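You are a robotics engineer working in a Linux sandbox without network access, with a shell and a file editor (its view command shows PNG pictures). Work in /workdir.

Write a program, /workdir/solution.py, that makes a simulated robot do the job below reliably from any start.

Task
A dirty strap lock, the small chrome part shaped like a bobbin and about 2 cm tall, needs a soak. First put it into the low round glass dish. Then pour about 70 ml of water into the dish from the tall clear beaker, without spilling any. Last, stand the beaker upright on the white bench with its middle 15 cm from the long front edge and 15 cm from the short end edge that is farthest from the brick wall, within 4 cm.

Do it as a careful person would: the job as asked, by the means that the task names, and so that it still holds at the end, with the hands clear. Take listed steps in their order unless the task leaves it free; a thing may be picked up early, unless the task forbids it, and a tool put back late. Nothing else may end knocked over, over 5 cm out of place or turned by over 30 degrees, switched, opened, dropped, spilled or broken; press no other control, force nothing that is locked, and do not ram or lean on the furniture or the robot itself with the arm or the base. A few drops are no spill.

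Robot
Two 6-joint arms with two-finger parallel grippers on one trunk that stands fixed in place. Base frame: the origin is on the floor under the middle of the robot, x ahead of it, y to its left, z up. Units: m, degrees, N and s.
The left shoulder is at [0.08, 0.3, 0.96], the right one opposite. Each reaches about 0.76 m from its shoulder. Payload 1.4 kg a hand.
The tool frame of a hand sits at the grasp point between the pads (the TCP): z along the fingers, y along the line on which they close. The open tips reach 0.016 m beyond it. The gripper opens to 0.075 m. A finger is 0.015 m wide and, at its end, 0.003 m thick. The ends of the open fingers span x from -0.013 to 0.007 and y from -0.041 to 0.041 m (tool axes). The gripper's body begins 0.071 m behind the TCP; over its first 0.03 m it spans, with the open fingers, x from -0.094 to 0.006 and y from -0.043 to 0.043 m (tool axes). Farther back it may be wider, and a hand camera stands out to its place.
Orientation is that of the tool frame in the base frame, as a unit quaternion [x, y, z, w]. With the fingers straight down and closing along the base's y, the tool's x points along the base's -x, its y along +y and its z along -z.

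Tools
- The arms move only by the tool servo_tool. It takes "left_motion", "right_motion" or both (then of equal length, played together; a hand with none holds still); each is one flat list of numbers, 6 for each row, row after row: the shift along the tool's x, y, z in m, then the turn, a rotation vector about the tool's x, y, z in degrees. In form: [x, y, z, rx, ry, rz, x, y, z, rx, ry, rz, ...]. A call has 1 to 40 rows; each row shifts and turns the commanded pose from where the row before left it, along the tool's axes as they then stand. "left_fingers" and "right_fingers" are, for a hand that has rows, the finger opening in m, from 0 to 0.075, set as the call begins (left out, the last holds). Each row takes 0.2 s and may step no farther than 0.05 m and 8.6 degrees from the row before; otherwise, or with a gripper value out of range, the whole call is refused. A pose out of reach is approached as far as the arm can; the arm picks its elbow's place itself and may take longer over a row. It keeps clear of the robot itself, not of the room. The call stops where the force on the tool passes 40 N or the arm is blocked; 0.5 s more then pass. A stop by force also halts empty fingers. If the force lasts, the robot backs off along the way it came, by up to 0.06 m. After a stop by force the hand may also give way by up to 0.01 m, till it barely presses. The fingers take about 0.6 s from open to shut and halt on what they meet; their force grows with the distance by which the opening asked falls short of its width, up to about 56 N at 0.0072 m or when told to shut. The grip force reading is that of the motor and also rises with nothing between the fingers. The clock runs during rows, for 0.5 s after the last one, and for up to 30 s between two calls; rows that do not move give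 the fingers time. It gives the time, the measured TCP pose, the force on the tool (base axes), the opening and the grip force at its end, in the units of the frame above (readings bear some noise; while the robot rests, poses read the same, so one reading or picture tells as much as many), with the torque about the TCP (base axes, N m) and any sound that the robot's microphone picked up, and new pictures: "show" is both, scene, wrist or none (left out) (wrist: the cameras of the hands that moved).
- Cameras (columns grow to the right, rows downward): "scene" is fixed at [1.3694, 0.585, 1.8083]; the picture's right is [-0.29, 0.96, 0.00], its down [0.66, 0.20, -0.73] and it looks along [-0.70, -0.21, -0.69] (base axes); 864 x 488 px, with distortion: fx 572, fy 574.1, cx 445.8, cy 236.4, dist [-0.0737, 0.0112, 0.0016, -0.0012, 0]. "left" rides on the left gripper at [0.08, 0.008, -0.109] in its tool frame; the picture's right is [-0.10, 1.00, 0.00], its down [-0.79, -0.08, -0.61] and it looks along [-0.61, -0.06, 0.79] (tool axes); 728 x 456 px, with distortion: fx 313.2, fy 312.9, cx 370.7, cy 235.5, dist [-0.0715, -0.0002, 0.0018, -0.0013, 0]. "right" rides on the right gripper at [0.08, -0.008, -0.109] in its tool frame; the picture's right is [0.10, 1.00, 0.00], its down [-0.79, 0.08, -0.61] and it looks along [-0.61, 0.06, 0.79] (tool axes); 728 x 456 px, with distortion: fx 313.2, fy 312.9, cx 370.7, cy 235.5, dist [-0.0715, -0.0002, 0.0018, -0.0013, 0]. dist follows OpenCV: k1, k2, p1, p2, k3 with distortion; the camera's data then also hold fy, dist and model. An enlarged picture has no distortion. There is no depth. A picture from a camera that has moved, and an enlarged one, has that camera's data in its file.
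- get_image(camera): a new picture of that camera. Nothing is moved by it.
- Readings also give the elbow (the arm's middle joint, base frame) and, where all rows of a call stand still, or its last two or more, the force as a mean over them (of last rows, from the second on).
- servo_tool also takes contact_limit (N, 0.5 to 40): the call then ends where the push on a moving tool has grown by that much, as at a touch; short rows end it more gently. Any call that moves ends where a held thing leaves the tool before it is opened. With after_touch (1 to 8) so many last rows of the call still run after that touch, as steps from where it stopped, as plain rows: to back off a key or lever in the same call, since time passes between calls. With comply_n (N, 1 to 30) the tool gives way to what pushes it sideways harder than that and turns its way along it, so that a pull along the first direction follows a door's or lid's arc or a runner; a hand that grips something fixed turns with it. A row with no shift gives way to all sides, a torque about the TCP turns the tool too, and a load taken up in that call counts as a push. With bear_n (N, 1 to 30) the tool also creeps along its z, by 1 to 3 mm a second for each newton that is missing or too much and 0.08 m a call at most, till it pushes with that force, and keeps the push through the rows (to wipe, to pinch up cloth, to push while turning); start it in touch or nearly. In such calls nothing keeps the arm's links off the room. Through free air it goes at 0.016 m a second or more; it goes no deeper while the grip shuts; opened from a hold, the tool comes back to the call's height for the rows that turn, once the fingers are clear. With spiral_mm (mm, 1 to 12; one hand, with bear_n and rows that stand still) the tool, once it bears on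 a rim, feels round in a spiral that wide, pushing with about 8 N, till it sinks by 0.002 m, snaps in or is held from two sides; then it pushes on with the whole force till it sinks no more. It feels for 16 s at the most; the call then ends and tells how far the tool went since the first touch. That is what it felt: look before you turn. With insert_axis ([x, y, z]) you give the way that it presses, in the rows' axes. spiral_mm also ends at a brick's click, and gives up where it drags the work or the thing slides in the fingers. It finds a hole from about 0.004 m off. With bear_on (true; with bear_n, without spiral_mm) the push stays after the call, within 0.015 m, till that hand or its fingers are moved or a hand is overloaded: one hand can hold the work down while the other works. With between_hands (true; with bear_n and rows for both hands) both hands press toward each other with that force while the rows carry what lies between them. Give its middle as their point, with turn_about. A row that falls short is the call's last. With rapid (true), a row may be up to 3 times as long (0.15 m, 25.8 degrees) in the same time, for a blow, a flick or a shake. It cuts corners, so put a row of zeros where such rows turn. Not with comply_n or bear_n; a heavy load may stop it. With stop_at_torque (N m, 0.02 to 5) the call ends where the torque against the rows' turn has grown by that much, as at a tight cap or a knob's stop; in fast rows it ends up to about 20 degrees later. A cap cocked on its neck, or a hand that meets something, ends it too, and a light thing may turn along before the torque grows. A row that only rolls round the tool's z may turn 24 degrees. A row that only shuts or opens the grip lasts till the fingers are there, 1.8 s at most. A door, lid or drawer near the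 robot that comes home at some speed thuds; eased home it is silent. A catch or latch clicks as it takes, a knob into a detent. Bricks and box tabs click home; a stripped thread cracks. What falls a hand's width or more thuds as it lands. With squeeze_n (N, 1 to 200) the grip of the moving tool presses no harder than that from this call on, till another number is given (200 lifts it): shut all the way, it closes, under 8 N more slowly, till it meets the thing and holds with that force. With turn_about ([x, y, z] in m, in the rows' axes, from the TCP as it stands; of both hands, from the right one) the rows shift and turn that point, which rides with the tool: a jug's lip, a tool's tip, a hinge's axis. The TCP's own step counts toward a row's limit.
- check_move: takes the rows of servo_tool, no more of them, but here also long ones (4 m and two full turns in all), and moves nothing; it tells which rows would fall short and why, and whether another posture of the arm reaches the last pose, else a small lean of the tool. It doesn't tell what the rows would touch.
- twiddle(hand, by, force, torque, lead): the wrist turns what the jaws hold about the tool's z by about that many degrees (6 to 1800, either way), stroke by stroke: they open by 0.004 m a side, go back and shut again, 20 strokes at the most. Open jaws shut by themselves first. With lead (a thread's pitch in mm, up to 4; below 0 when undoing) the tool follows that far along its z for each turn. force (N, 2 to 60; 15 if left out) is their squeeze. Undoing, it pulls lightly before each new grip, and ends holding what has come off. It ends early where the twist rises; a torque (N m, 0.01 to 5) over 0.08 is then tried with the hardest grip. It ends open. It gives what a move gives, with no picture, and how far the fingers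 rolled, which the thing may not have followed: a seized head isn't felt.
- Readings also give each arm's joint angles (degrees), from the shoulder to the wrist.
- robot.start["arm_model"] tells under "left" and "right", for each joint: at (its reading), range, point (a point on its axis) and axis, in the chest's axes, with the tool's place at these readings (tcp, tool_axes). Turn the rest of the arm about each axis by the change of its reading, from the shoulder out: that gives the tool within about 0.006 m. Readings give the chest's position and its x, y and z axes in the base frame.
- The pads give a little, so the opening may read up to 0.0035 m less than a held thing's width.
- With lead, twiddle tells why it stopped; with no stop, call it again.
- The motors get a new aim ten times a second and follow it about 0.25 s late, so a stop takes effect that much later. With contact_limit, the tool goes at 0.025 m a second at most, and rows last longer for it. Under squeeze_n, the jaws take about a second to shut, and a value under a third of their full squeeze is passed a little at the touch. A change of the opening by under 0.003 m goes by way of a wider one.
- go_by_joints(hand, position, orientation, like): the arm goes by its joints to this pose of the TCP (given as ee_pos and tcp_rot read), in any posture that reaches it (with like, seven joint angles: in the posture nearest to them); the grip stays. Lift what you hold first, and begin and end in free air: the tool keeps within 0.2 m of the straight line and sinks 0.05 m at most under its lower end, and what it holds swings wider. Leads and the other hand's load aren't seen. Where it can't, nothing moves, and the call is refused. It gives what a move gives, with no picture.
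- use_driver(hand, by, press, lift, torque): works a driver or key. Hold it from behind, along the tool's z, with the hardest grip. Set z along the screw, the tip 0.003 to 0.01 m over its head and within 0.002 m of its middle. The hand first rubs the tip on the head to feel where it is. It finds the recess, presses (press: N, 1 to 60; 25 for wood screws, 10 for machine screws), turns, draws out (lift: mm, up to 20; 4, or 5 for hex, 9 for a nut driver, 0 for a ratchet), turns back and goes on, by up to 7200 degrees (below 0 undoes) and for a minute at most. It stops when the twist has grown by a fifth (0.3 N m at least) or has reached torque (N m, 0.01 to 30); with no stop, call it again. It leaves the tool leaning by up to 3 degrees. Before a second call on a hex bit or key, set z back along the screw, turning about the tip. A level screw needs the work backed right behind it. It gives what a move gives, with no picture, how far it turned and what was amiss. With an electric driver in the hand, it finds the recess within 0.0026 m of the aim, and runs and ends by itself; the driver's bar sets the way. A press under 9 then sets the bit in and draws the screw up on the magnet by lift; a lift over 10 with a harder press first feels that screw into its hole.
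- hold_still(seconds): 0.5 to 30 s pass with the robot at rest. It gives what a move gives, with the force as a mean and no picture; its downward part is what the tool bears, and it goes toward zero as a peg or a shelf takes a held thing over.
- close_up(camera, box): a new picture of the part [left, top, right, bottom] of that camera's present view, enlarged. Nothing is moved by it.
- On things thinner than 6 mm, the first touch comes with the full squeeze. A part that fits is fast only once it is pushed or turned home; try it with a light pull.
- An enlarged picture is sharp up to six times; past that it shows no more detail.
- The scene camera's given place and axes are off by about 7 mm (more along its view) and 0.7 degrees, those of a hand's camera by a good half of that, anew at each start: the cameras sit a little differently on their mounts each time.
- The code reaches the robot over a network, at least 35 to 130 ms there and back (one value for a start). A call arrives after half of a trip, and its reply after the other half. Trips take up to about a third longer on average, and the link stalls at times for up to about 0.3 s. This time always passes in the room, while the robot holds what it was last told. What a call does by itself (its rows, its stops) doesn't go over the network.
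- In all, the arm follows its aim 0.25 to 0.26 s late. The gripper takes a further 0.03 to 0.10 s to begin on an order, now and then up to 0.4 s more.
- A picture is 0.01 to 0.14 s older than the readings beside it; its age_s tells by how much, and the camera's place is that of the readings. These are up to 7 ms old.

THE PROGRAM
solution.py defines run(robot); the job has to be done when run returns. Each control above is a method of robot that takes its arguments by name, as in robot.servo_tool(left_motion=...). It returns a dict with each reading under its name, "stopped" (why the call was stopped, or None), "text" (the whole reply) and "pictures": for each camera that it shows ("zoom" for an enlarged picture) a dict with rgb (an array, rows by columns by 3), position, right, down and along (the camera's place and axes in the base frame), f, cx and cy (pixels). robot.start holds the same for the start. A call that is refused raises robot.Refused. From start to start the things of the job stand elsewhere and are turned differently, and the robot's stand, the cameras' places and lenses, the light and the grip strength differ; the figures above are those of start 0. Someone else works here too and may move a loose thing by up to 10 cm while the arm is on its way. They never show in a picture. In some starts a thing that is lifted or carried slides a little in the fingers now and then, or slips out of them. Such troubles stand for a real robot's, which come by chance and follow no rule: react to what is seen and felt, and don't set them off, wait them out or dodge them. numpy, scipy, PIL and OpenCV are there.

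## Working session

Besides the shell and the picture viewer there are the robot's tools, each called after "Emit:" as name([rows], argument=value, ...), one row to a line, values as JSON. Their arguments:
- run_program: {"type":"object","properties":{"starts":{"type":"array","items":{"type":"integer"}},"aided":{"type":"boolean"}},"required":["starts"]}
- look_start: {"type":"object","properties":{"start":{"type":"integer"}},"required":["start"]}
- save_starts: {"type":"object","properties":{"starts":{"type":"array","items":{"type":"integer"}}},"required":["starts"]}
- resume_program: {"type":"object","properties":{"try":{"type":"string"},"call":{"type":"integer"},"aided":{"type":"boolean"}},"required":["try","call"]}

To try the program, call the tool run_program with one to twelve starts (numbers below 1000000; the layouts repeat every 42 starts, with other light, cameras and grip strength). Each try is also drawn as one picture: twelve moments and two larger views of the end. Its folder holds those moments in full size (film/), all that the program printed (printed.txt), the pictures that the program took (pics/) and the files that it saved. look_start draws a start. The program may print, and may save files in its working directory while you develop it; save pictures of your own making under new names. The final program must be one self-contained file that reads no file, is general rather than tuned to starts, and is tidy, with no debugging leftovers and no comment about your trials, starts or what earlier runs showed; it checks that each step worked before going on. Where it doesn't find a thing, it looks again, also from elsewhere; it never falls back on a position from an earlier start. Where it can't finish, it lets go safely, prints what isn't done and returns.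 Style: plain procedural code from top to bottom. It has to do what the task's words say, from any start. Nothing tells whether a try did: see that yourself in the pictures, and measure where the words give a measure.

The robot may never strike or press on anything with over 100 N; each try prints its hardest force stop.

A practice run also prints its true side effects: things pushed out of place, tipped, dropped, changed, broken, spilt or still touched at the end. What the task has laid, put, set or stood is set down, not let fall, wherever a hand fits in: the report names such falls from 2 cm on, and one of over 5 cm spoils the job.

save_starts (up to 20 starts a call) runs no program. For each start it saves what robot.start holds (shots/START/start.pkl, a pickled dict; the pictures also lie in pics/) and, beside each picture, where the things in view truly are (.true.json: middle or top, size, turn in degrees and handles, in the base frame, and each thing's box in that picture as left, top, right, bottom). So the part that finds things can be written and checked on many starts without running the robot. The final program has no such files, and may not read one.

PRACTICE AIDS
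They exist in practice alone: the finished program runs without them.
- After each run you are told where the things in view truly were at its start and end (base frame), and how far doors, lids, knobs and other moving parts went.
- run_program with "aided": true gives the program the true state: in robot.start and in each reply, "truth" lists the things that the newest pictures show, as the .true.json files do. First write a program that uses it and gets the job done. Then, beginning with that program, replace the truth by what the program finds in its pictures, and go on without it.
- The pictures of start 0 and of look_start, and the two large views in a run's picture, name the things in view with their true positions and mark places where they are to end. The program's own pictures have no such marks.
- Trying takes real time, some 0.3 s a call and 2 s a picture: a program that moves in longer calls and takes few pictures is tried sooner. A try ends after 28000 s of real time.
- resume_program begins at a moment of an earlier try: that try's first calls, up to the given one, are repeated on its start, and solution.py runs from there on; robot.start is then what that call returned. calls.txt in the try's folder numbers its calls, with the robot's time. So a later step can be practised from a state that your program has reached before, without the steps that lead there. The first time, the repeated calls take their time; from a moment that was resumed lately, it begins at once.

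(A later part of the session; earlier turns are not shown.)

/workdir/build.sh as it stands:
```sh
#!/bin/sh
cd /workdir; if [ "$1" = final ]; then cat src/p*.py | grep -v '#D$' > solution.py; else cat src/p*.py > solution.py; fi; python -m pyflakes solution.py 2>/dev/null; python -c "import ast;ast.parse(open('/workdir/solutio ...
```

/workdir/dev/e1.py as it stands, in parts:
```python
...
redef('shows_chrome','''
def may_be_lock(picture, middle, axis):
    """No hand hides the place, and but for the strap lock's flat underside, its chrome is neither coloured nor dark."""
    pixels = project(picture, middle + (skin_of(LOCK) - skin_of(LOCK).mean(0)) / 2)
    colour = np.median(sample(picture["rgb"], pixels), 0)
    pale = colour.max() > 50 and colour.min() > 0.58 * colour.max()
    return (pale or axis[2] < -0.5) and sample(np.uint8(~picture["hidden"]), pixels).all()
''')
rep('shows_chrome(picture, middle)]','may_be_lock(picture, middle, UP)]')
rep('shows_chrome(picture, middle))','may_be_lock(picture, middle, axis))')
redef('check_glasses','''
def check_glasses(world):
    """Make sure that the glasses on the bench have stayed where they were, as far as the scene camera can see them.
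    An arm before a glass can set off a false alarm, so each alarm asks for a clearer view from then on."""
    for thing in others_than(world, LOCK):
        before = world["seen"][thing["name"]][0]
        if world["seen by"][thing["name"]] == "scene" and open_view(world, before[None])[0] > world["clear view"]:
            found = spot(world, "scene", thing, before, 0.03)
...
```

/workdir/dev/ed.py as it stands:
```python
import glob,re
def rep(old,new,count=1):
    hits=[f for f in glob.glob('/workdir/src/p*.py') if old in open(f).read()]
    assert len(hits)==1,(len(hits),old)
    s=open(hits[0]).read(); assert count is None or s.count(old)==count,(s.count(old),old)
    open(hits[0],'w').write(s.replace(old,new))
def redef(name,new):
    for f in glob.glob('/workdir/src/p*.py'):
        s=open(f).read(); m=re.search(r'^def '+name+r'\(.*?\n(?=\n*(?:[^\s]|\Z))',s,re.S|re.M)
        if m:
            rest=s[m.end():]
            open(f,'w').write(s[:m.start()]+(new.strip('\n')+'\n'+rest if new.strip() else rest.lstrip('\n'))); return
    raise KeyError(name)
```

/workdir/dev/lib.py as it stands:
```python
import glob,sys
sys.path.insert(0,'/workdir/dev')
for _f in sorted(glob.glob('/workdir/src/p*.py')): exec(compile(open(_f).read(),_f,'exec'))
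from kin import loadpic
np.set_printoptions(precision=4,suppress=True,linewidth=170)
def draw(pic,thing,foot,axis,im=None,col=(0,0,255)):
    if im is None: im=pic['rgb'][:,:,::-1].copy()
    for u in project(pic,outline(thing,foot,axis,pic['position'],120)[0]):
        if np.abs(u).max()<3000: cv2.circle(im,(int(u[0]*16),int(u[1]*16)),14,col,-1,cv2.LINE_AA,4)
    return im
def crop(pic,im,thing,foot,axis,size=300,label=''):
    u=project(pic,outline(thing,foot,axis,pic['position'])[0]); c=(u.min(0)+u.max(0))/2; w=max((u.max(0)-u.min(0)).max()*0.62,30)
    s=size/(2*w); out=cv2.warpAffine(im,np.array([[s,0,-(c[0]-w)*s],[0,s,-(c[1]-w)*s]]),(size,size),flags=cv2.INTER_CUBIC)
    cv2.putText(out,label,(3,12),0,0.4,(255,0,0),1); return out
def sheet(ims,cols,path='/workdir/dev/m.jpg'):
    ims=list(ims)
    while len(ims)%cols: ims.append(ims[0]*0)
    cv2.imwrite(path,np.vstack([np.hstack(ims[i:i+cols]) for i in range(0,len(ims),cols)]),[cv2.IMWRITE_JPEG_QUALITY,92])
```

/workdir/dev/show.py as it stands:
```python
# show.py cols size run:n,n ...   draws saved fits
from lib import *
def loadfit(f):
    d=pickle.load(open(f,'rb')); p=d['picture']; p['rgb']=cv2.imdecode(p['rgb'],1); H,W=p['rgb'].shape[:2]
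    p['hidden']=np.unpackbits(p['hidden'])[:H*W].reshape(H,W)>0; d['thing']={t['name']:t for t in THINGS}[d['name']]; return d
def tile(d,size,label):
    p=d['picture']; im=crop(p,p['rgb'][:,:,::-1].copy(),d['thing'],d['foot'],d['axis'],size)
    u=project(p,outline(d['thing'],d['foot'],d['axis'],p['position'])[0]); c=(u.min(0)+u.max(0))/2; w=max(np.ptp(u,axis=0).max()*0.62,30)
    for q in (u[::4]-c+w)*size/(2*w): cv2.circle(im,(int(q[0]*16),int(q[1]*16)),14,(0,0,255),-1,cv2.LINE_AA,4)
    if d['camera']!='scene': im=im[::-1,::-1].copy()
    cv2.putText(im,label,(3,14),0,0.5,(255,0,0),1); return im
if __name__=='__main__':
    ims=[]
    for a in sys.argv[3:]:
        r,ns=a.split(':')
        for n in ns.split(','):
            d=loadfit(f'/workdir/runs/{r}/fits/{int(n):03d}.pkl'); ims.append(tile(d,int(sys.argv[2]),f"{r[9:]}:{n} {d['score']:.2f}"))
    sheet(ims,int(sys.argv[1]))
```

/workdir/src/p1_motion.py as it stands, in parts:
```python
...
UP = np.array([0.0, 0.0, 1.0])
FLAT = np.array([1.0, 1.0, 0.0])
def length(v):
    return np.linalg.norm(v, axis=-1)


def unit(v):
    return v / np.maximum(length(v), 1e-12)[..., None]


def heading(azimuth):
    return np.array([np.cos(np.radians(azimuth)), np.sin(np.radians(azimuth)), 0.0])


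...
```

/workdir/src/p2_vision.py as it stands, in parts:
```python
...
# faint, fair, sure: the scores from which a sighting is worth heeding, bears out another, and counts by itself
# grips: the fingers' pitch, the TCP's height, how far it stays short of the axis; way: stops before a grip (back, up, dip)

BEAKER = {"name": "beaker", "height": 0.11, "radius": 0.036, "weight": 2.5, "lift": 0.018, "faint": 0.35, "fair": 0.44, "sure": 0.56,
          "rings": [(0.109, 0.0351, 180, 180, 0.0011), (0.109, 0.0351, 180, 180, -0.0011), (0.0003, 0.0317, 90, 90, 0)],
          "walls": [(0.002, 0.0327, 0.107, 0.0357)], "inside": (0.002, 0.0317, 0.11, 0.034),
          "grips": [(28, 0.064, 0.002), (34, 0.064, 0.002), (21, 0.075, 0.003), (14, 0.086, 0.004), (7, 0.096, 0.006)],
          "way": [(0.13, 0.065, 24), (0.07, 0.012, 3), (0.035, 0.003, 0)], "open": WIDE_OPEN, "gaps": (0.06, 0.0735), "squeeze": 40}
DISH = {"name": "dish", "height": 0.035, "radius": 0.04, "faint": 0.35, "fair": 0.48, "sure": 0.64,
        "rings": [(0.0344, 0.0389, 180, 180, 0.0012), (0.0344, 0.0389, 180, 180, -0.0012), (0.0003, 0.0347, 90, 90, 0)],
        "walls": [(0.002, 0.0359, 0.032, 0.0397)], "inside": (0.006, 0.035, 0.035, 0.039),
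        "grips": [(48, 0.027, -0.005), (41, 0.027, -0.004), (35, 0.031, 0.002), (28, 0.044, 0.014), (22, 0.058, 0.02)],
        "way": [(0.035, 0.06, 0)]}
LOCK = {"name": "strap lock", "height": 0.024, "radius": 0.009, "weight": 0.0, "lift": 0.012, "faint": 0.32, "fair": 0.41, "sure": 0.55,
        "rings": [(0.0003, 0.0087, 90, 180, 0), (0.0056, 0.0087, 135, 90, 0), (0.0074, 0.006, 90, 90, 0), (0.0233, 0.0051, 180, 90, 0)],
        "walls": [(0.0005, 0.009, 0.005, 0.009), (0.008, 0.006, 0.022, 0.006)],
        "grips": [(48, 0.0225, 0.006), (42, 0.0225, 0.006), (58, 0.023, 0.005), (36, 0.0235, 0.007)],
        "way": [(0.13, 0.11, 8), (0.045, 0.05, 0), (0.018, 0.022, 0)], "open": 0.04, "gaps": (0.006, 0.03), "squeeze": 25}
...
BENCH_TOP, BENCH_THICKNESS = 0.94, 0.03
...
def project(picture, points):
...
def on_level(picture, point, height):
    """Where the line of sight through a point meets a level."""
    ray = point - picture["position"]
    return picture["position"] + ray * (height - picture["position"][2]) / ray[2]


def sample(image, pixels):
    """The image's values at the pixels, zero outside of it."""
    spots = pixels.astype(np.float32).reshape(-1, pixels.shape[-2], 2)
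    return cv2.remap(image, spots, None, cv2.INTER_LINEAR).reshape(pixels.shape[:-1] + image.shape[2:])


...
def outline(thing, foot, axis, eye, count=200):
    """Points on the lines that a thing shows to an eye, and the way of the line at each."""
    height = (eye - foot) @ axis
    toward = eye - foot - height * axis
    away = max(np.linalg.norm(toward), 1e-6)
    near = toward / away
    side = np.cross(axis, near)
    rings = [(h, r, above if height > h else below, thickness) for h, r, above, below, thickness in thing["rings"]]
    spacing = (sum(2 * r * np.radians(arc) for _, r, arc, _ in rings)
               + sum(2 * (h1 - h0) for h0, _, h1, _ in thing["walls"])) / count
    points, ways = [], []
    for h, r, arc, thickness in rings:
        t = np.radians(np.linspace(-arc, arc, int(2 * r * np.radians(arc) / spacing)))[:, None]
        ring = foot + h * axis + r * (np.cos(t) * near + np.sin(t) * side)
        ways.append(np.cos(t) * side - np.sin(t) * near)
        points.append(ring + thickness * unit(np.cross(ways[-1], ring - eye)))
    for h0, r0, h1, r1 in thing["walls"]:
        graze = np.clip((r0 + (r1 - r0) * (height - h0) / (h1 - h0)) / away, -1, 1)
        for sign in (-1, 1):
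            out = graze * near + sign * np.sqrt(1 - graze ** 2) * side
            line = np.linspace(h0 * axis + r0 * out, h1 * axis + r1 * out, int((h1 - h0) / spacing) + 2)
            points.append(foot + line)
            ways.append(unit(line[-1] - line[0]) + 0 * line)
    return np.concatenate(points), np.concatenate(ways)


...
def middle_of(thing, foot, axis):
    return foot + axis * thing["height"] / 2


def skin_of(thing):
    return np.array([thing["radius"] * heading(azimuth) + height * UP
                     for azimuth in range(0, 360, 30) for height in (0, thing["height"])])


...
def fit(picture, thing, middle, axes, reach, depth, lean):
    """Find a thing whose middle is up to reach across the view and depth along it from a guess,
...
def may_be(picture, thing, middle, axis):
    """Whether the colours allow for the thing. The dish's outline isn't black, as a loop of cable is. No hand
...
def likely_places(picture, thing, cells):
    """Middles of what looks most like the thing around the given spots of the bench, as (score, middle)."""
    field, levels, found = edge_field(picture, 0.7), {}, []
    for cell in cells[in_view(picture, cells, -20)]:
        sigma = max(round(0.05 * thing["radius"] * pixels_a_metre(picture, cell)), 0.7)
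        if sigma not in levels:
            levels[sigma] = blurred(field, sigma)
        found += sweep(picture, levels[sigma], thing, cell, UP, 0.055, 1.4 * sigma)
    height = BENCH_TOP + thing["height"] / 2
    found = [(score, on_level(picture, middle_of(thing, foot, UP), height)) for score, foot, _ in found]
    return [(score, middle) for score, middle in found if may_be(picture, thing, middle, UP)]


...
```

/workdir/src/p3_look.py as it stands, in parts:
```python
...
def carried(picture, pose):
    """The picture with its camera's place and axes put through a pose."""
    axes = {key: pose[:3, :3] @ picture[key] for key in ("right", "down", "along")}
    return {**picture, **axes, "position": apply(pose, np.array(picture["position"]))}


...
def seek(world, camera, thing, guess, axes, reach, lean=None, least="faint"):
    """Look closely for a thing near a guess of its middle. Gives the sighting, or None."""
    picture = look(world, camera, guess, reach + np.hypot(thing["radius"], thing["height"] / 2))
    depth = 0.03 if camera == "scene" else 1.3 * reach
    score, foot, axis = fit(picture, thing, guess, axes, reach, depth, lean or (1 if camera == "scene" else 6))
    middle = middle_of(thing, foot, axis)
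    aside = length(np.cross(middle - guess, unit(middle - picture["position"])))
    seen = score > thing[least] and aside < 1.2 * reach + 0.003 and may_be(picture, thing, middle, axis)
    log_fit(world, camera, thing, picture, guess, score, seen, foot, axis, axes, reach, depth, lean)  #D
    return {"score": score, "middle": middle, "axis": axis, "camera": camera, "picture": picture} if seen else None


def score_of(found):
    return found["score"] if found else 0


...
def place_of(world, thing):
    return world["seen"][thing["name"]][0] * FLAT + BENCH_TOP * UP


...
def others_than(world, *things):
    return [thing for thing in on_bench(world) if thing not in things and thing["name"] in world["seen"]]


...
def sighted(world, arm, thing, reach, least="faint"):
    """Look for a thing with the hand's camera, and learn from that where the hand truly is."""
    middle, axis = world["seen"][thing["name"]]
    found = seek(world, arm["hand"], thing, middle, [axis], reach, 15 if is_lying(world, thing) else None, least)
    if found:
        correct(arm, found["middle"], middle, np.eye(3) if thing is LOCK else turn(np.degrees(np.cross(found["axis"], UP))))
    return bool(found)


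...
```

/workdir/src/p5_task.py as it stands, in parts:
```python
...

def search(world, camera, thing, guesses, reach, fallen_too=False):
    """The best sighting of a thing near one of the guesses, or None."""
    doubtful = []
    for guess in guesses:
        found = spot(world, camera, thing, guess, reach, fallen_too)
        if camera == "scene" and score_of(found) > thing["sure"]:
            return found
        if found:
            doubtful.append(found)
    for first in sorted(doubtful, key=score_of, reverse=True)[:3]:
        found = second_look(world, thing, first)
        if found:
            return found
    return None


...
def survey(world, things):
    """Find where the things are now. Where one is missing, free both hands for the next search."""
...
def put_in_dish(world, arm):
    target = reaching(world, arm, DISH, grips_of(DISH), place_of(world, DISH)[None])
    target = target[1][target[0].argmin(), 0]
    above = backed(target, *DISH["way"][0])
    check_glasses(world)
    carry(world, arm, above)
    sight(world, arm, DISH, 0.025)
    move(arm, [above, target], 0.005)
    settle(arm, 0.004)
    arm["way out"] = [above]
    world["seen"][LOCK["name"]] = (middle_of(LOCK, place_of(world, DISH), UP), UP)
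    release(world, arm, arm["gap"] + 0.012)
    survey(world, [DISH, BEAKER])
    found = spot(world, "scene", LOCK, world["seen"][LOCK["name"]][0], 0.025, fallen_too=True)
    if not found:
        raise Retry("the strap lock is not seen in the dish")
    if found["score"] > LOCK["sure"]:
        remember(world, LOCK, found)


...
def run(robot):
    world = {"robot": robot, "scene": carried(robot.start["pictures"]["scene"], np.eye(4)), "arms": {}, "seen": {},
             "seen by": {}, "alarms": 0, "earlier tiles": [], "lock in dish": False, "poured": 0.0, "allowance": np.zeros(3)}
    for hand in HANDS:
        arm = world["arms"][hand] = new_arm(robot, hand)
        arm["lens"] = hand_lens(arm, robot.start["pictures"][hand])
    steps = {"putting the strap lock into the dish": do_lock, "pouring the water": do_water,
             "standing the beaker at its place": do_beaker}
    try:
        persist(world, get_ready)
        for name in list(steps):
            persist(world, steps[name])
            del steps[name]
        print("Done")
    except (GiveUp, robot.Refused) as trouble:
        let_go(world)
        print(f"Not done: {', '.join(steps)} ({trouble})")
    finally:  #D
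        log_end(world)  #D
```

View /workdir/dev/m.jpg

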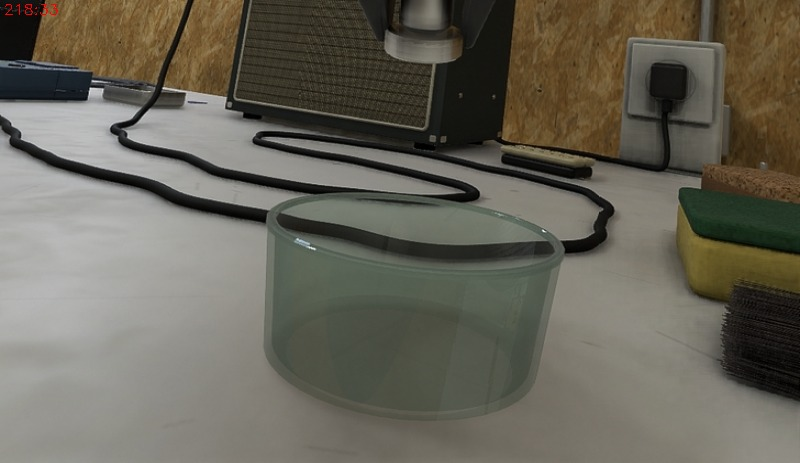

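View /workdir/dev/m2.jpg

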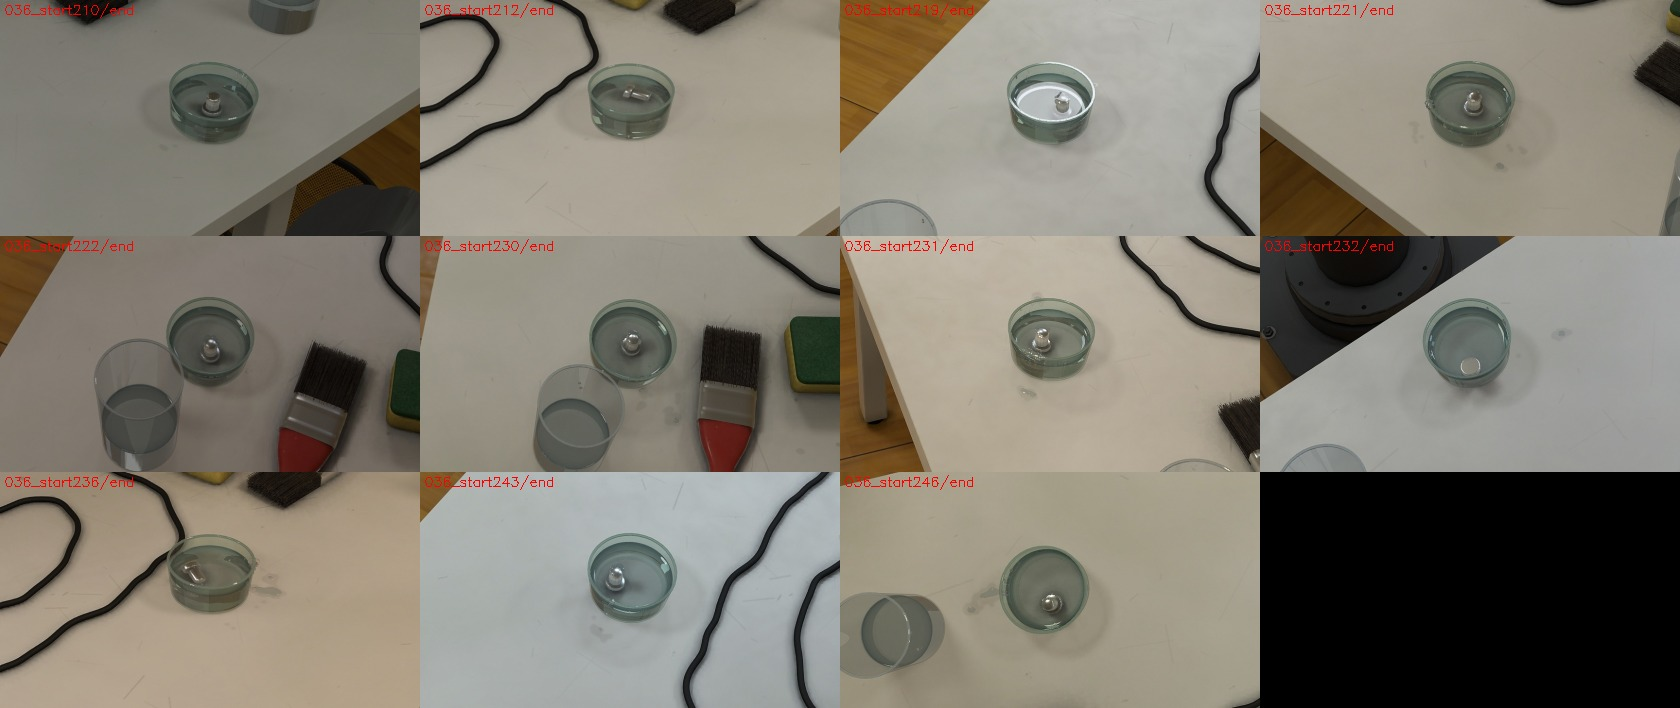

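```bash
cd /workdir/dev && cat > t22.py <<'E'
from show import *
import re,os
from multiprocessing import Pool
def tint(p,middle):
    out=[]
    for k,h in ((0.6,[-0.012,0]),(1.35,[-0.0175])):
        pts=np.array([middle+k*0.04*heading(a)+z*UP for a in range(0,360,15) for z in h]); u=project(p,pts)
        c=sample(p['rgb'],u).astype(float)+5; ok=(sample(np.uint8(~p['hidden']),u)>0)&(c.max(1)>50)
        out.append(np.median(np.log(c[ok,1]/c[ok,0])) if ok.sum()>2 else np.nan)
    return out
def one(r):
    out=[]
    for l in open(r+'/log.txt'):
        m=re.match(r'[\d.]+ #(\d+) (\w+) (dish) ([\d.]+)/([\d.]+)',l)
        if not m or float(m[4])<0.35: continue
        try: d=loadfit(f'{r}/fits/{int(m[1]):03d}.pkl')
        except Exception: continue
        p=d['picture']; mid=middle_of(DISH,d['foot'],d['axis']); a,b=tint(p,mid)
        out.append((r,int(m[1]),m[2],float(m[4]),float(m[5]),np.nan_to_num(a-b,nan=-1),may_be(p,DISH,mid,d['axis'])))
    return out
with Pool(2) as P: R=sum(P.map(one,sorted(glob.glob('/workdir/runs/02[5-9]_start*')+glob.glob('/workdir/runs/03[016]_start*'))),[])
print(len(R),np.histogram([r[5] for r in R],[-2,-.02,0,.01,.02,.03,.04,.05,.06,.08,.1,1])[0])
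S=sorted(R,key=lambda r:r[5])[:70]+[r for r in R if not r[6] and r[5]>0.02][:10]
sheet([tile(loadfit(f'{r[0]}/fits/{r[1]:03d}.pkl'),160,f'{r[3]:.2f} {r[5]:.3f} {"" if r[6] else "K"}') for r in S],10)
E
time python t22.py
```

```text
2848 [  14   25    9   17  262  377  147  348 1203  410   36]
real	0m29.074s
user	0m51.882s
sys	0m1.832s
```

View /workdir/dev/m.jpg

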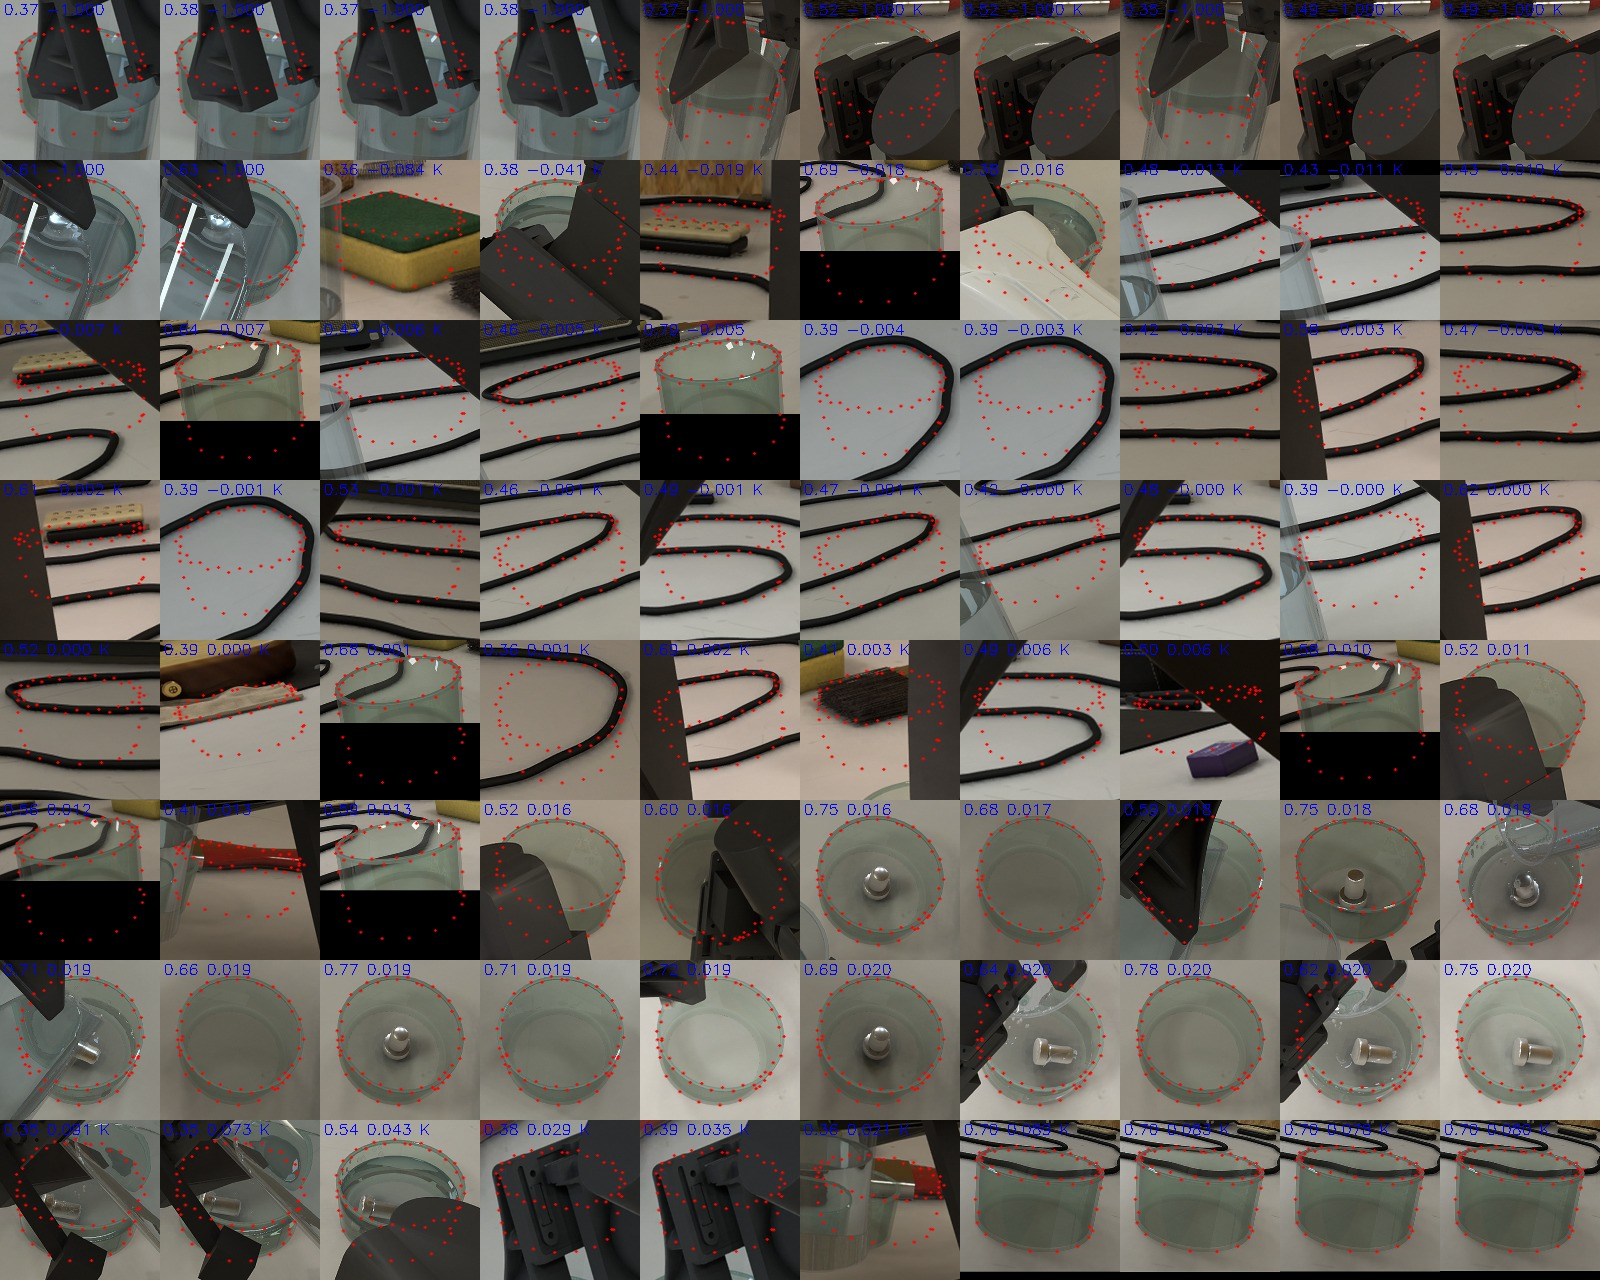

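```bash
cd /workdir/dev && python - <<'E'
from ed import *
redef('may_be','''
def may_be_lock(picture, middle, axis):
    """No hand hides the place, and but for the strap lock's flat underside, its chrome is neither coloured nor dark."""
    pixels = project(picture, middle + (skin_of(LOCK) - skin_of(LOCK).mean(0)) / 2)
    colour = np.median(sample(picture["rgb"], pixels), 0)
    pale = colour.max() > 50 and colour.min() > 0.58 * colour.max()
    return (pale or axis[2] < -0.5) and sample(np.uint8(~picture["hidden"]), pixels).all()


def may_be_dish(picture, middle):
    """The place is greener than the bench around it, as it is behind the dish's glass, and not in a loop of cable."""
    rings = np.array([0.75 * skin_of(DISH) * FLAT, 1.5 * skin_of(DISH) * FLAT - DISH["height"] / 2 * UP])
    colours = sample(picture["rgb"], project(picture, middle + rings)) + 5.0
    inside, around = np.median(colours[..., 1] / colours[..., 0], 1)
    return inside > 1.012 * around
''')
rep('if may_be(picture, thing, middle, UP)]','if thing is not LOCK or may_be_lock(picture, middle, UP)]')
rep('may_be(picture, thing, middle, axis)','(thing is not LOCK or may_be_lock(picture, middle, axis))')
rep('''        if found:
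            doubtful.append(found)''','''        if found and (thing is not DISH or may_be_dish(found["picture"], found["seen at"])):
            doubtful.append(found)''')
E
grep -n '"middle": middle \* FLAT' ../src/p3_look.py
```

```text
137:    return {**found, "middle": middle * FLAT + height * UP, "axis": upness * UP if upness else found["axis"]}
```

```bash
cd /workdir/dev && python - <<'E'
from ed import *
rep('''    return {**found, "middle": middle * FLAT + height * UP, "axis": upness * UP if upness else found["axis"]}''',
'''    axis = upness * UP if upness else found["axis"]
    return {**found, "seen at": found["middle"], "middle": middle * FLAT + height * UP, "axis": axis}''')
s=open('t22.py').read()
s=s.replace("may_be(p,DISH,mid,d['axis'])","may_be_dish(p,mid)").replace("S=sorted(R,key=lambda r:r[5])[:70]+[r for r in R if not r[6] and r[5]>0.02][:10]","A=[r for r in R if r[6] and -1<r[5]<0.012]; B=sorted([r for r in R if not r[6] and r[5]>0.012],key=lambda r:-r[3]); print(len(A),len(B)); S=A[:20]+B[:40]")
open('t22.py','w').write(s)
E
python t22.py
```

```text
2848 [  14   25    9   17  262  377  147  348 1203  410   36]
7 31
```

View /workdir/dev/m.jpg

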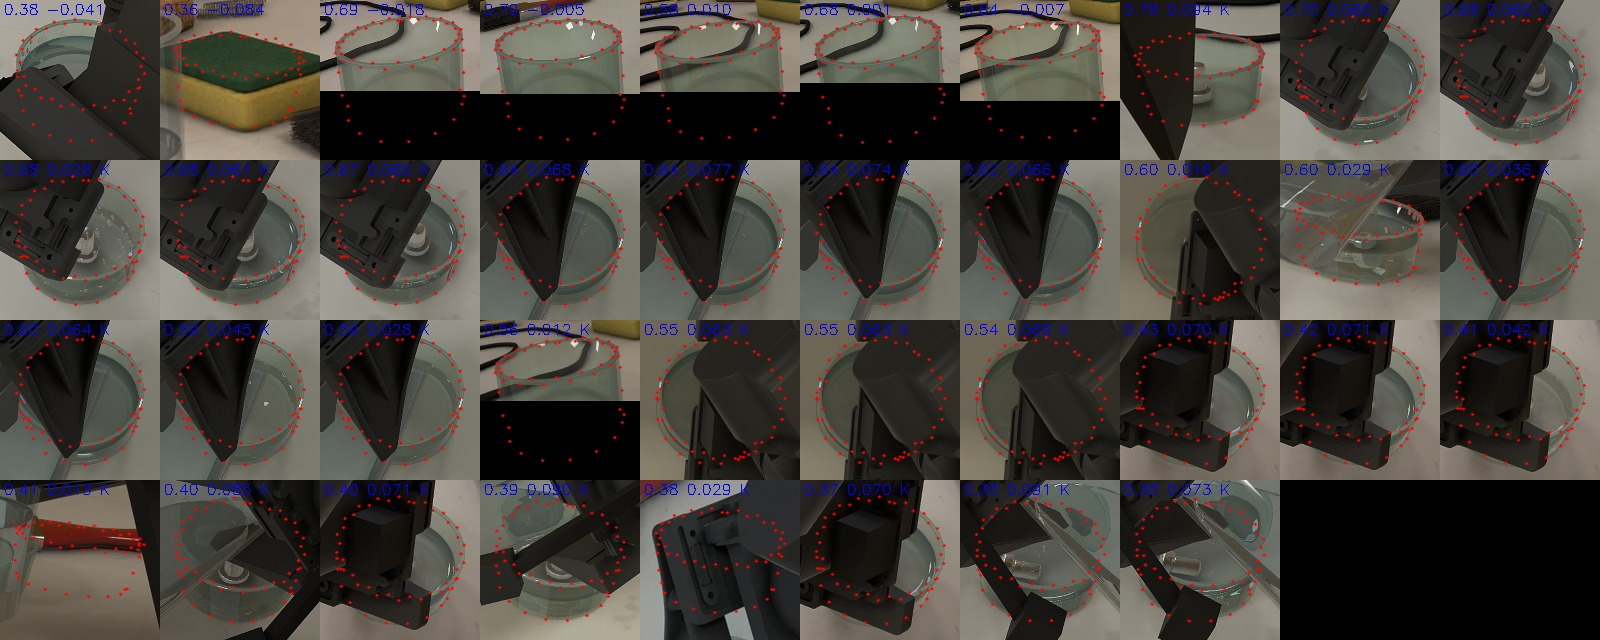

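```bash
cd /workdir && grep -v -E "route|shift" runs/036_start246/log.txt | grep -B3 -A9 RETRY | cut -c1-130; echo; grep -v -E "route|shift" runs/036_start236/log.txt | grep -B4 -A5 RETRY | cut -c1-130
```

```text
158.7 choose beaker 6.3 left [-2.  0. 64.] 28 [52.7  8.4 94. ]
163.3 #49 left beaker 0.62/1.00 d [10.9  1.6 20.4] lean 3.4
163.3 #50 scene beaker 0.34/1.00 NO d [  0.3   0.8 -25.7] lean 0.1
163.3 RETRY the beaker is not seen where it was
168.6 #51 scene beaker 0.35/1.00 d [  0.2   2.  -44.9] lean 0.7
170.6 #52 left beaker 0.55/1.00 d [3.1 0.9 3.7] lean 3.3
173.5 #53 scene dish 0.75/1.00 d [0.1 0.6 2.4] lean 0.4
173.5 choose beaker 6.2 left [-2.  0. 64.] 28 [52.7  8.4 94. ]
177.8 #54 left beaker 0.60/1.00 d [15.3 -0.8 18.9] lean 5.5
177.8 #55 scene beaker 0.33/1.00 NO d [  1.    0.3 -33.5] lean 0.2
177.8 RETRY the beaker is not seen where it was
182.9 #56 scene beaker 0.36/1.00 d [  0.3   1.4 -37.1] lean 0.3
184.9 #57 left beaker 0.55/1.00 d [ 4.3 -1.4  2.9] lean 3.6
187.7 #58 scene dish 0.75/1.00 d [0.1 0.6 3. ] lean 0.4
187.7 choose beaker 6.2 left [-2.  0. 64.] 28 [52.7  8.4 94. ]
192.0 #59 left beaker 0.61/1.00 d [12.4  0.1 20.8] lean 3.3
192.0 #60 scene beaker 0.35/1.00 d [  2.4  -0.4 -43.2] lean 0.9
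192.0 #61 scene dish 0.70/1.00 d [0.1 0.4 2.1] lean 0.5
197.0 #62 left beaker 0.60/1.00 d [-3.1  4.6  1.6] lean 0.2
200.2 #63 left beaker 0.59/1.00 d [-0.7 -3.  -0.1] lean 0.0

128.3   grip [-11.    0.3  94. ] [ 0.5 -0.3 -0. ]
128.3 choose beaker 15.3 left [-11.    0.3  94. ] 7 None
128.3 pour -34.902888633911104 -68.0
135.2 !! stopped in row 24 (left hand): the held thing left the tool; the commanded pose is now the measured one
135.2 RETRY the left arm stopped short (stopped in row 24 (left hand): the held thing left the tool; the commanded pose is now the
148.2 #34 scene beaker 0.42/0.96 d [ 14.2 -25.   19.6] lean 0.1
151.3 #35 left beaker 0.38/0.75 d [32.6 -0.1 -4.3] lean 4.6
158.6 #36 right beaker 0.68/0.66 d [ 79.1  43.  -11. ] lean 0.3
162.4 #37 scene dish 0.75/1.00 d [-12.3  14.5  14.7] lean 0.3
162.4 choose beaker 18.3 left [-6.  0. 96.] 7 None
--
303.1 choose beaker 0.0 right [-2.1 -0.6 64.2] 28 None
306.6 #87 right beaker 0.27/0.58 NO d [-5.5 -0.1 -0. ] lean 1.9
306.6 #88 right beaker 0.43/0.81 d [  7.1   1.9 -19.7] lean 2.0
306.6   grip [-10.6  -0.8  83.5] [-0.2 -2.8  0. ]
306.6 RETRY the beaker has slid in the fingers
310.6 #89 scene dish 0.75/1.00 d [-12.1  14.2  14.4] lean 0.3
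310.6 choose beaker 0.0 right [-10.6  -0.8  83.5] 25 None
314.2 #90 right beaker 0.52/0.74 d [  0.7  -0.8 -16.4] lean 1.2
314.2   grip [-12.2   0.6  99.7] [-1.  -1.4  0. ]
314.2 RETRY the beaker has slid in the fingers
316.1 #91 scene dish 0.75/1.00 d [-12.3  14.4  14.6] lean 0.3
316.1 choose beaker 0.0 right [-12.2   0.6  99.7] 24 None
318.1 #92 right beaker 0.60/0.64 d [-8.3  0.2 -2.5] lean 1.0
318.1   grip [ -2.9  -0.3 102.3] [ 0.6  1.3 -0. ]
318.1 #93 scene dish 0.75/1.00 d [-12.2  14.3  14.4] lean 0.3
```

```bash
cd /workdir/dev && grep -E "scene beaker" ../runs/036_start246/log.txt | awk '{printf "%s %s; ", $2,$5}'; python show.py 4 400 036_start246:1,48,50,51,55,60,9 036_start236:34
```

```text
#1 0.34/1.00; #2 0.51/1.00; #3 0.42/1.00; #4 0.34/1.00; #5 0.36/1.00; #6 0.32/1.00; #7 0.28/1.00; #8 0.24/1.00; #17 0.34/1.00; #20 0.35/1.00; #21 0.33/1.00; #22 0.52/1.00; #23 0.41/1.00; #24 0.31/1.00; #25 0.35/1.00; #26 0.32/1.00; #27 0.31/1.00; #28 0.24/1.00; #46 0.35/1.00; #50 0.34/1.00; #51 0.35/1.00; #55 0.33/1.00; #56 0.36/1.00; #60 0.35/1.00; #70 0.74/1.00; #72 0.73/1.00; #86 0.72/0.56; #89 0.67/0.51; #92 0.74/0.53; #118 0.70/0.52; water 38.0mm; #124 0.74/1.00; #125 0.75/1.00; water 38.4mm; 
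```

View /workdir/dev/m.jpg

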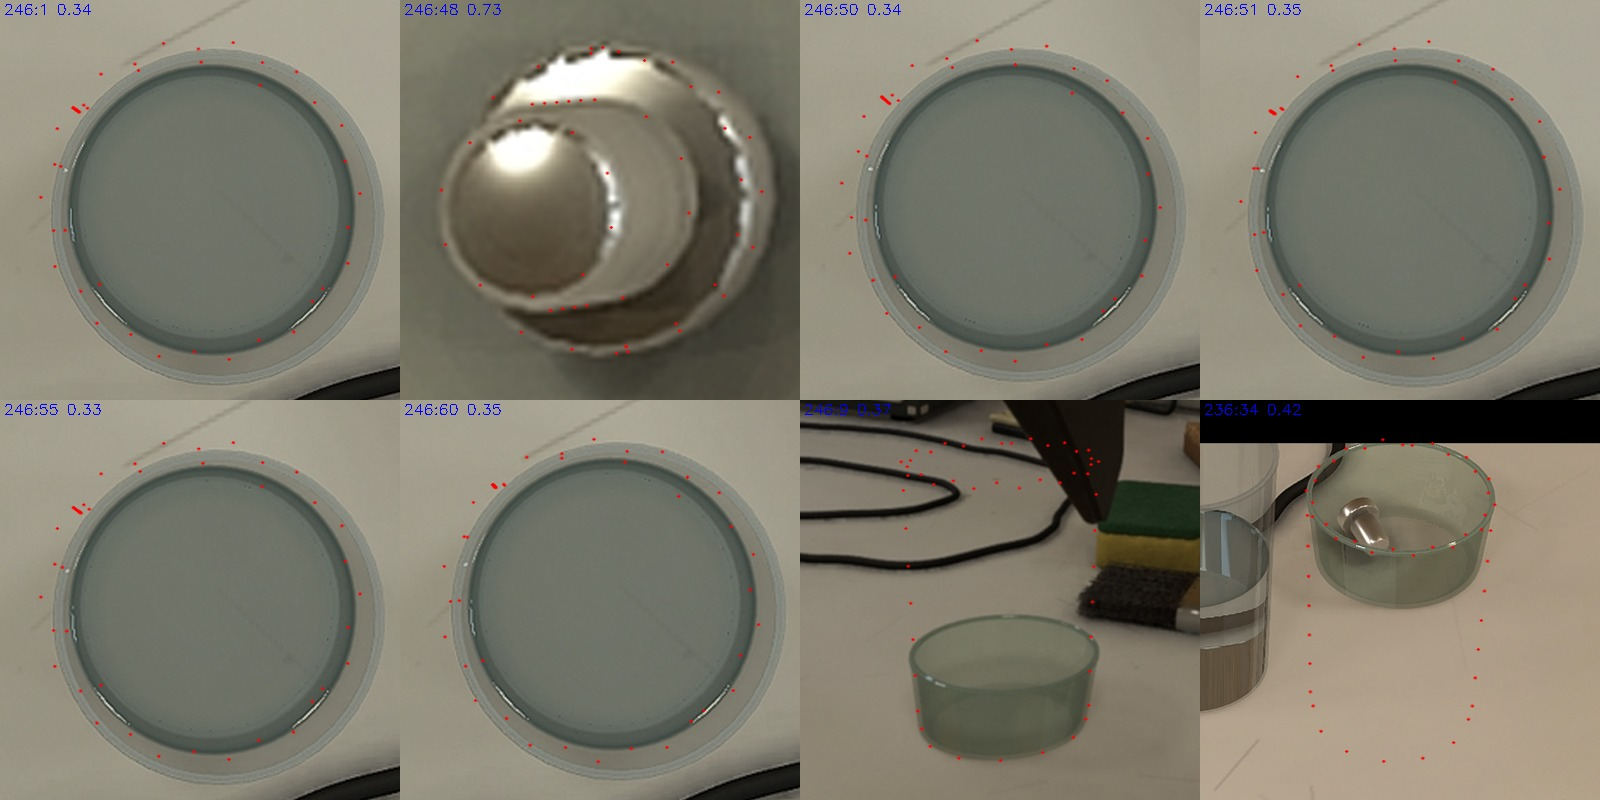

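```bash
cd /workdir/dev && python - <<'E'
from ed import *
rep('''        for sign in (-1, 1):
            out = graze * near + sign * np.sqrt(1 - graze ** 2) * side
            line = np.linspace(h0 * axis + r0 * out, h1 * axis + r1 * out, int((h1 - h0) / spacing) + 2)''',
'''        side_on = min(5 * (1 - graze ** 2) * away / np.hypot(away, height), 1)
        for sign in (-1, 1):
            out = graze * near + sign * np.sqrt(1 - graze ** 2) * side
            line = np.linspace(h0 * axis + r0 * out, h1 * axis + r1 * out, int(side_on * (h1 - h0) / spacing) + 2)''')
E
cat > t23.py <<'E'
from show import *
import re,os
from multiprocessing import Pool
def one(r):
    out=[]; done=set()
    for l in open(r+'/log.txt'):
        m=re.match(r'([\d.]+) #(\d+) scene (dish|beaker) ([\d.]+)/([\d.]+)',l)
        if not m or float(m[5])<0.99 or (float(m[4])<0.62 and not (r.endswith('246') and m[2]=='50')): continue
        key=(m[3],float(m[1])>205)
        if key in done: continue
        done.add(key)
        d=loadfit(f'{r}/fits/{int(m[2]):03d}.pkl'); p=d['picture']; th=d['thing']; ot=DISH if th is BEAKER else BEAKER
        mid=on_level(p,middle_of(th,d['foot'],d['axis']),BENCH_TOP+th['height']/2)
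        own=fit(p,th,mid,[UP],0.015,0.03,1)[0]
        g=on_level(p,mid+th['height']/2*UP,BENCH_TOP+ot['height'])-ot['height']/2*UP
        s=fit(p,ot,g,[UP],0.015,0.03,1)[0]
        ang=np.degrees(np.arccos(unit(p['position']-mid)[2]))
        out.append((th['name'],round(ang),r[-8:],round(own,2),round(s,2)))
    return out
rs={r.split('_')[-1]:r for r in sorted(glob.glob('/workdir/runs/02[3-9]_start*')+glob.glob('/workdir/runs/036_start*'))}
with Pool(2) as P: R=sorted(sum(P.map(one,list(rs.values())),[]))
for n in ('beaker','dish'):
    print(n,'(angle own other)')
    for lo,hi in ((0,8),(8,12),(12,16),(16,20),(20,25),(25,30),(30,40),(40,50),(50,90)):
        S=[r for r in R if r[0]==n and lo<=r[1]<hi]
        if S: print(' ',lo,hi,len(S),'own min',min(r[3] for r in S),'other',sorted(float(r[4]) for r in S)[::-1][:6])
E
time python t23.py
```

```text
beaker (angle own other)
  0 8 2 own min 0.71 other [0.71, 0.69]
  12 16 2 own min 0.71 other [0.73, 0.68]
  16 20 1 own min 0.74 other [0.61]
  20 25 7 own min 0.72 other [0.59, 0.57, 0.56, 0.55, 0.55, 0.54]
  25 30 5 own min 0.71 other [0.58, 0.57, 0.57, 0.57, 0.53]
  30 40 40 own min 0.69 other [0.72, 0.62, 0.62, 0.61, 0.61, 0.61]
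  40 50 46 own min 0.62 other [0.72, 0.69, 0.67, 0.66, 0.66, 0.65]
  50 90 28 own min 0.68 other [0.74, 0.69, 0.66, 0.66, 0.65, 0.65]
dish (angle own other)
  12 16 2 own min 0.71 other [0.51, 0.51]
  16 20 2 own min 0.75 other [0.48, 0.43]
  20 25 6 own min 0.74 other [0.5, 0.5, 0.48, 0.48, 0.48, 0.45]
  25 30 18 own min 0.72 other [0.53, 0.53, 0.52, 0.51, 0.5, 0.5]
  30 40 37 own min 0.63 other [0.57, 0.57, 0.56, 0.55, 0.55, 0.54]
  40 50 49 own min 0.66 other [0.62, 0.59, 0.58, 0.57, 0.56, 0.55]
  50 90 17 own min 0.64 other [0.78, 0.59, 0.53, 0.53, 0.53, 0.52]
real	0m47.563s
user	1m27.505s
sys	0m3.143s
```

```bash
cd /workdir/dev && python - <<'E'
s=open('t23.py').read()
s=s.replace("s=fit(p,ot,g,[UP],0.015,0.03,1)[0]","s,ff,fa=fit(p,ot,g,[UP],0.015,0.03,1); mm=middle_of(ot,ff,fa); gr=may_be_dish(p,mm if ot is DISH else mid); im=tile({**d,'thing':ot,'foot':ff,'axis':fa},200,f'{s:.2f} dz{(mm-g)[2]*1000:.0f} {gr}')")
s=s.replace("round(s,2)))","round(s,2),bool(gr),im))").replace("R=sorted(sum(P.map(one,list(rs.values())),[]))","R=sum(P.map(one,list(rs.values())),[])")
s=s[:s.index("for n in ('beaker'")]+'''
ims=[]
for n in ('beaker','dish'):
    S=sorted([r for r in R if r[0]==n],key=lambda r:-r[4]); ims+=[r[6] for r in S[:16]]; print(n,len(S),'green',sum(r[5] for r in S))
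sheet(ims,8)
'''
open('t24.py','w').write(s)
E
python t24.py
```

```text
beaker 131 green 127
dish 131 green 131
```

View /workdir/dev/m.jpg

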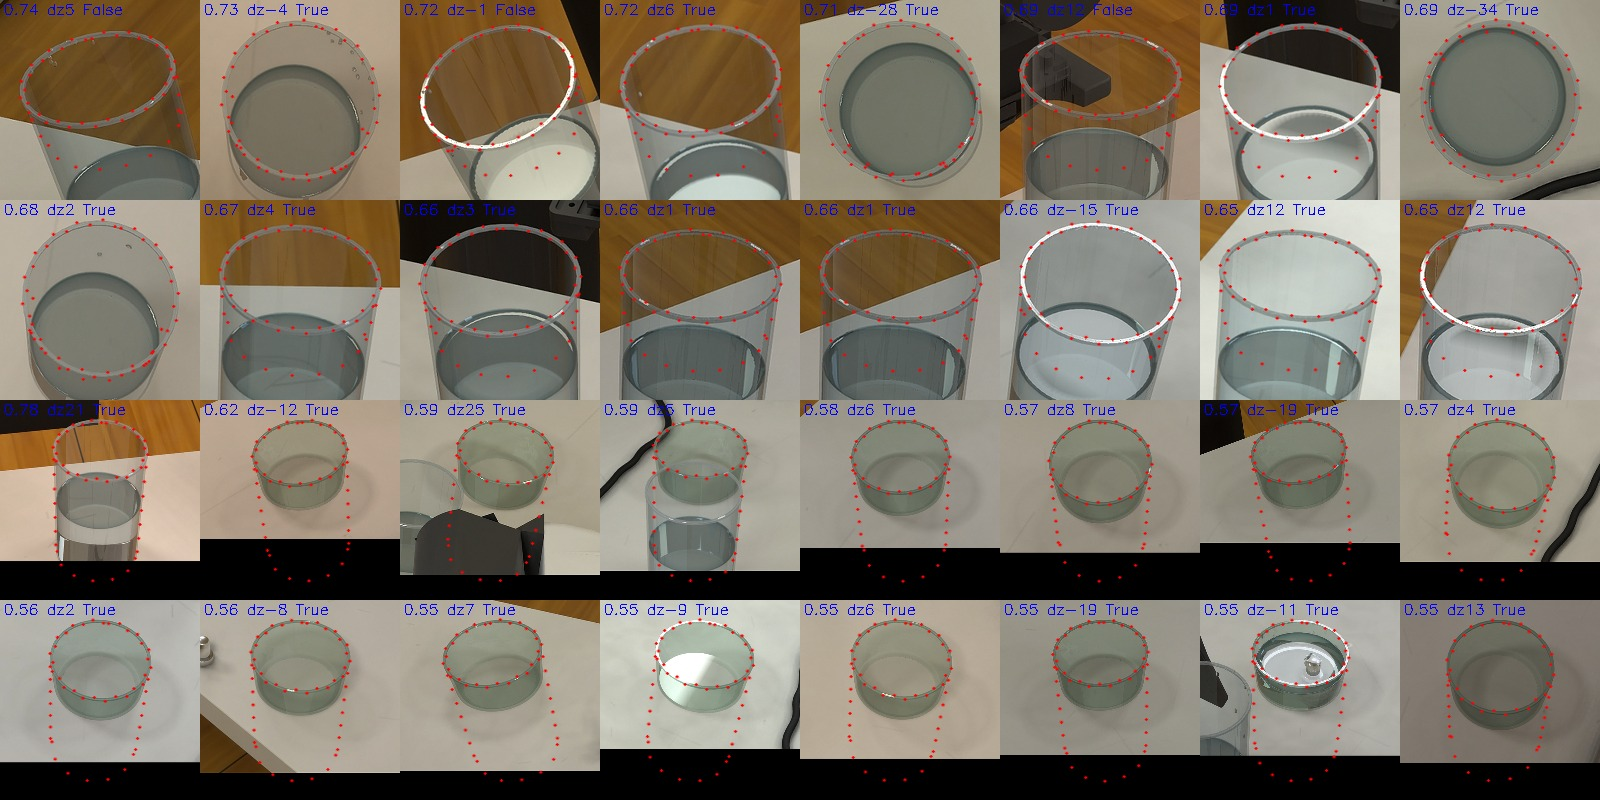

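```bash
cd /workdir/dev && python - <<'E'
from ed import *
rep('''def search(world, camera''','''def is_sure(world, thing, found):
    """Whether a sighting counts by itself. The glasses' rims look alike, so one may be mistaken for the other
    where they lie in line, or when it is seen from straight above and the other's place isn't known."""
    eye = world["scene"]["position"]
    ray = unit(found["middle"] + thing["height"] / 2 * UP - eye)
    rims = [place_of(world, other) + other["height"] * UP for other in others_than(world, thing, LOCK)]
    mistakable = thing is not LOCK and (length(np.cross(ray, rims[0] - eye)) < 0.01 if rims else ray[2] < -0.98)
    return found["camera"] == "scene" and found["score"] > thing["sure"] and not mistakable


def search(world, camera''')
rep('''        if camera == "scene" and score_of(found) > thing["sure"]:
''','''        if found and is_sure(world, thing, found):
''')
rep("survey(world, [DISH, BEAKER])","survey(world, [BEAKER, DISH])")
rep('''    world = {"robot": robot, "scene": carried(robot.start["pictures"]["scene"], np.eye(4)), "arms": {}, "seen": {},
             "seen by": {}, "alarms": 0, "earlier tiles": [], "lock in dish": False, "poured": 0.0, "allowance": np.zeros(3)}
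''','''    world = {"robot": robot, "scene": carried(robot.start["pictures"]["scene"], np.eye(4)), "arms": {},
             "seen": {}, "seen by": {}, "alarms": 0, "earlier tiles": [],
             "lock in dish": False, "poured": 0.0, "allowance": np.zeros(3)}
''')
rep('''# grips: the fingers' pitch, the TCP's height, how far it stays short of the axis; way: stops before a grip (back, up, dip)
''','''# grips: the fingers' pitch, the TCP's height, how far it stays short of the axis; way: stops before a grip (back, up, dip)
# lift: how high it is carried; open, gaps: the fingers' opening before the grip and its range in it; weight, squeeze: in N
# The dish is never gripped: its grips and way are those of the hand that brings the strap lock.
''')
E
cd ..; ./build.sh
```

```text
1531 solution.py
```

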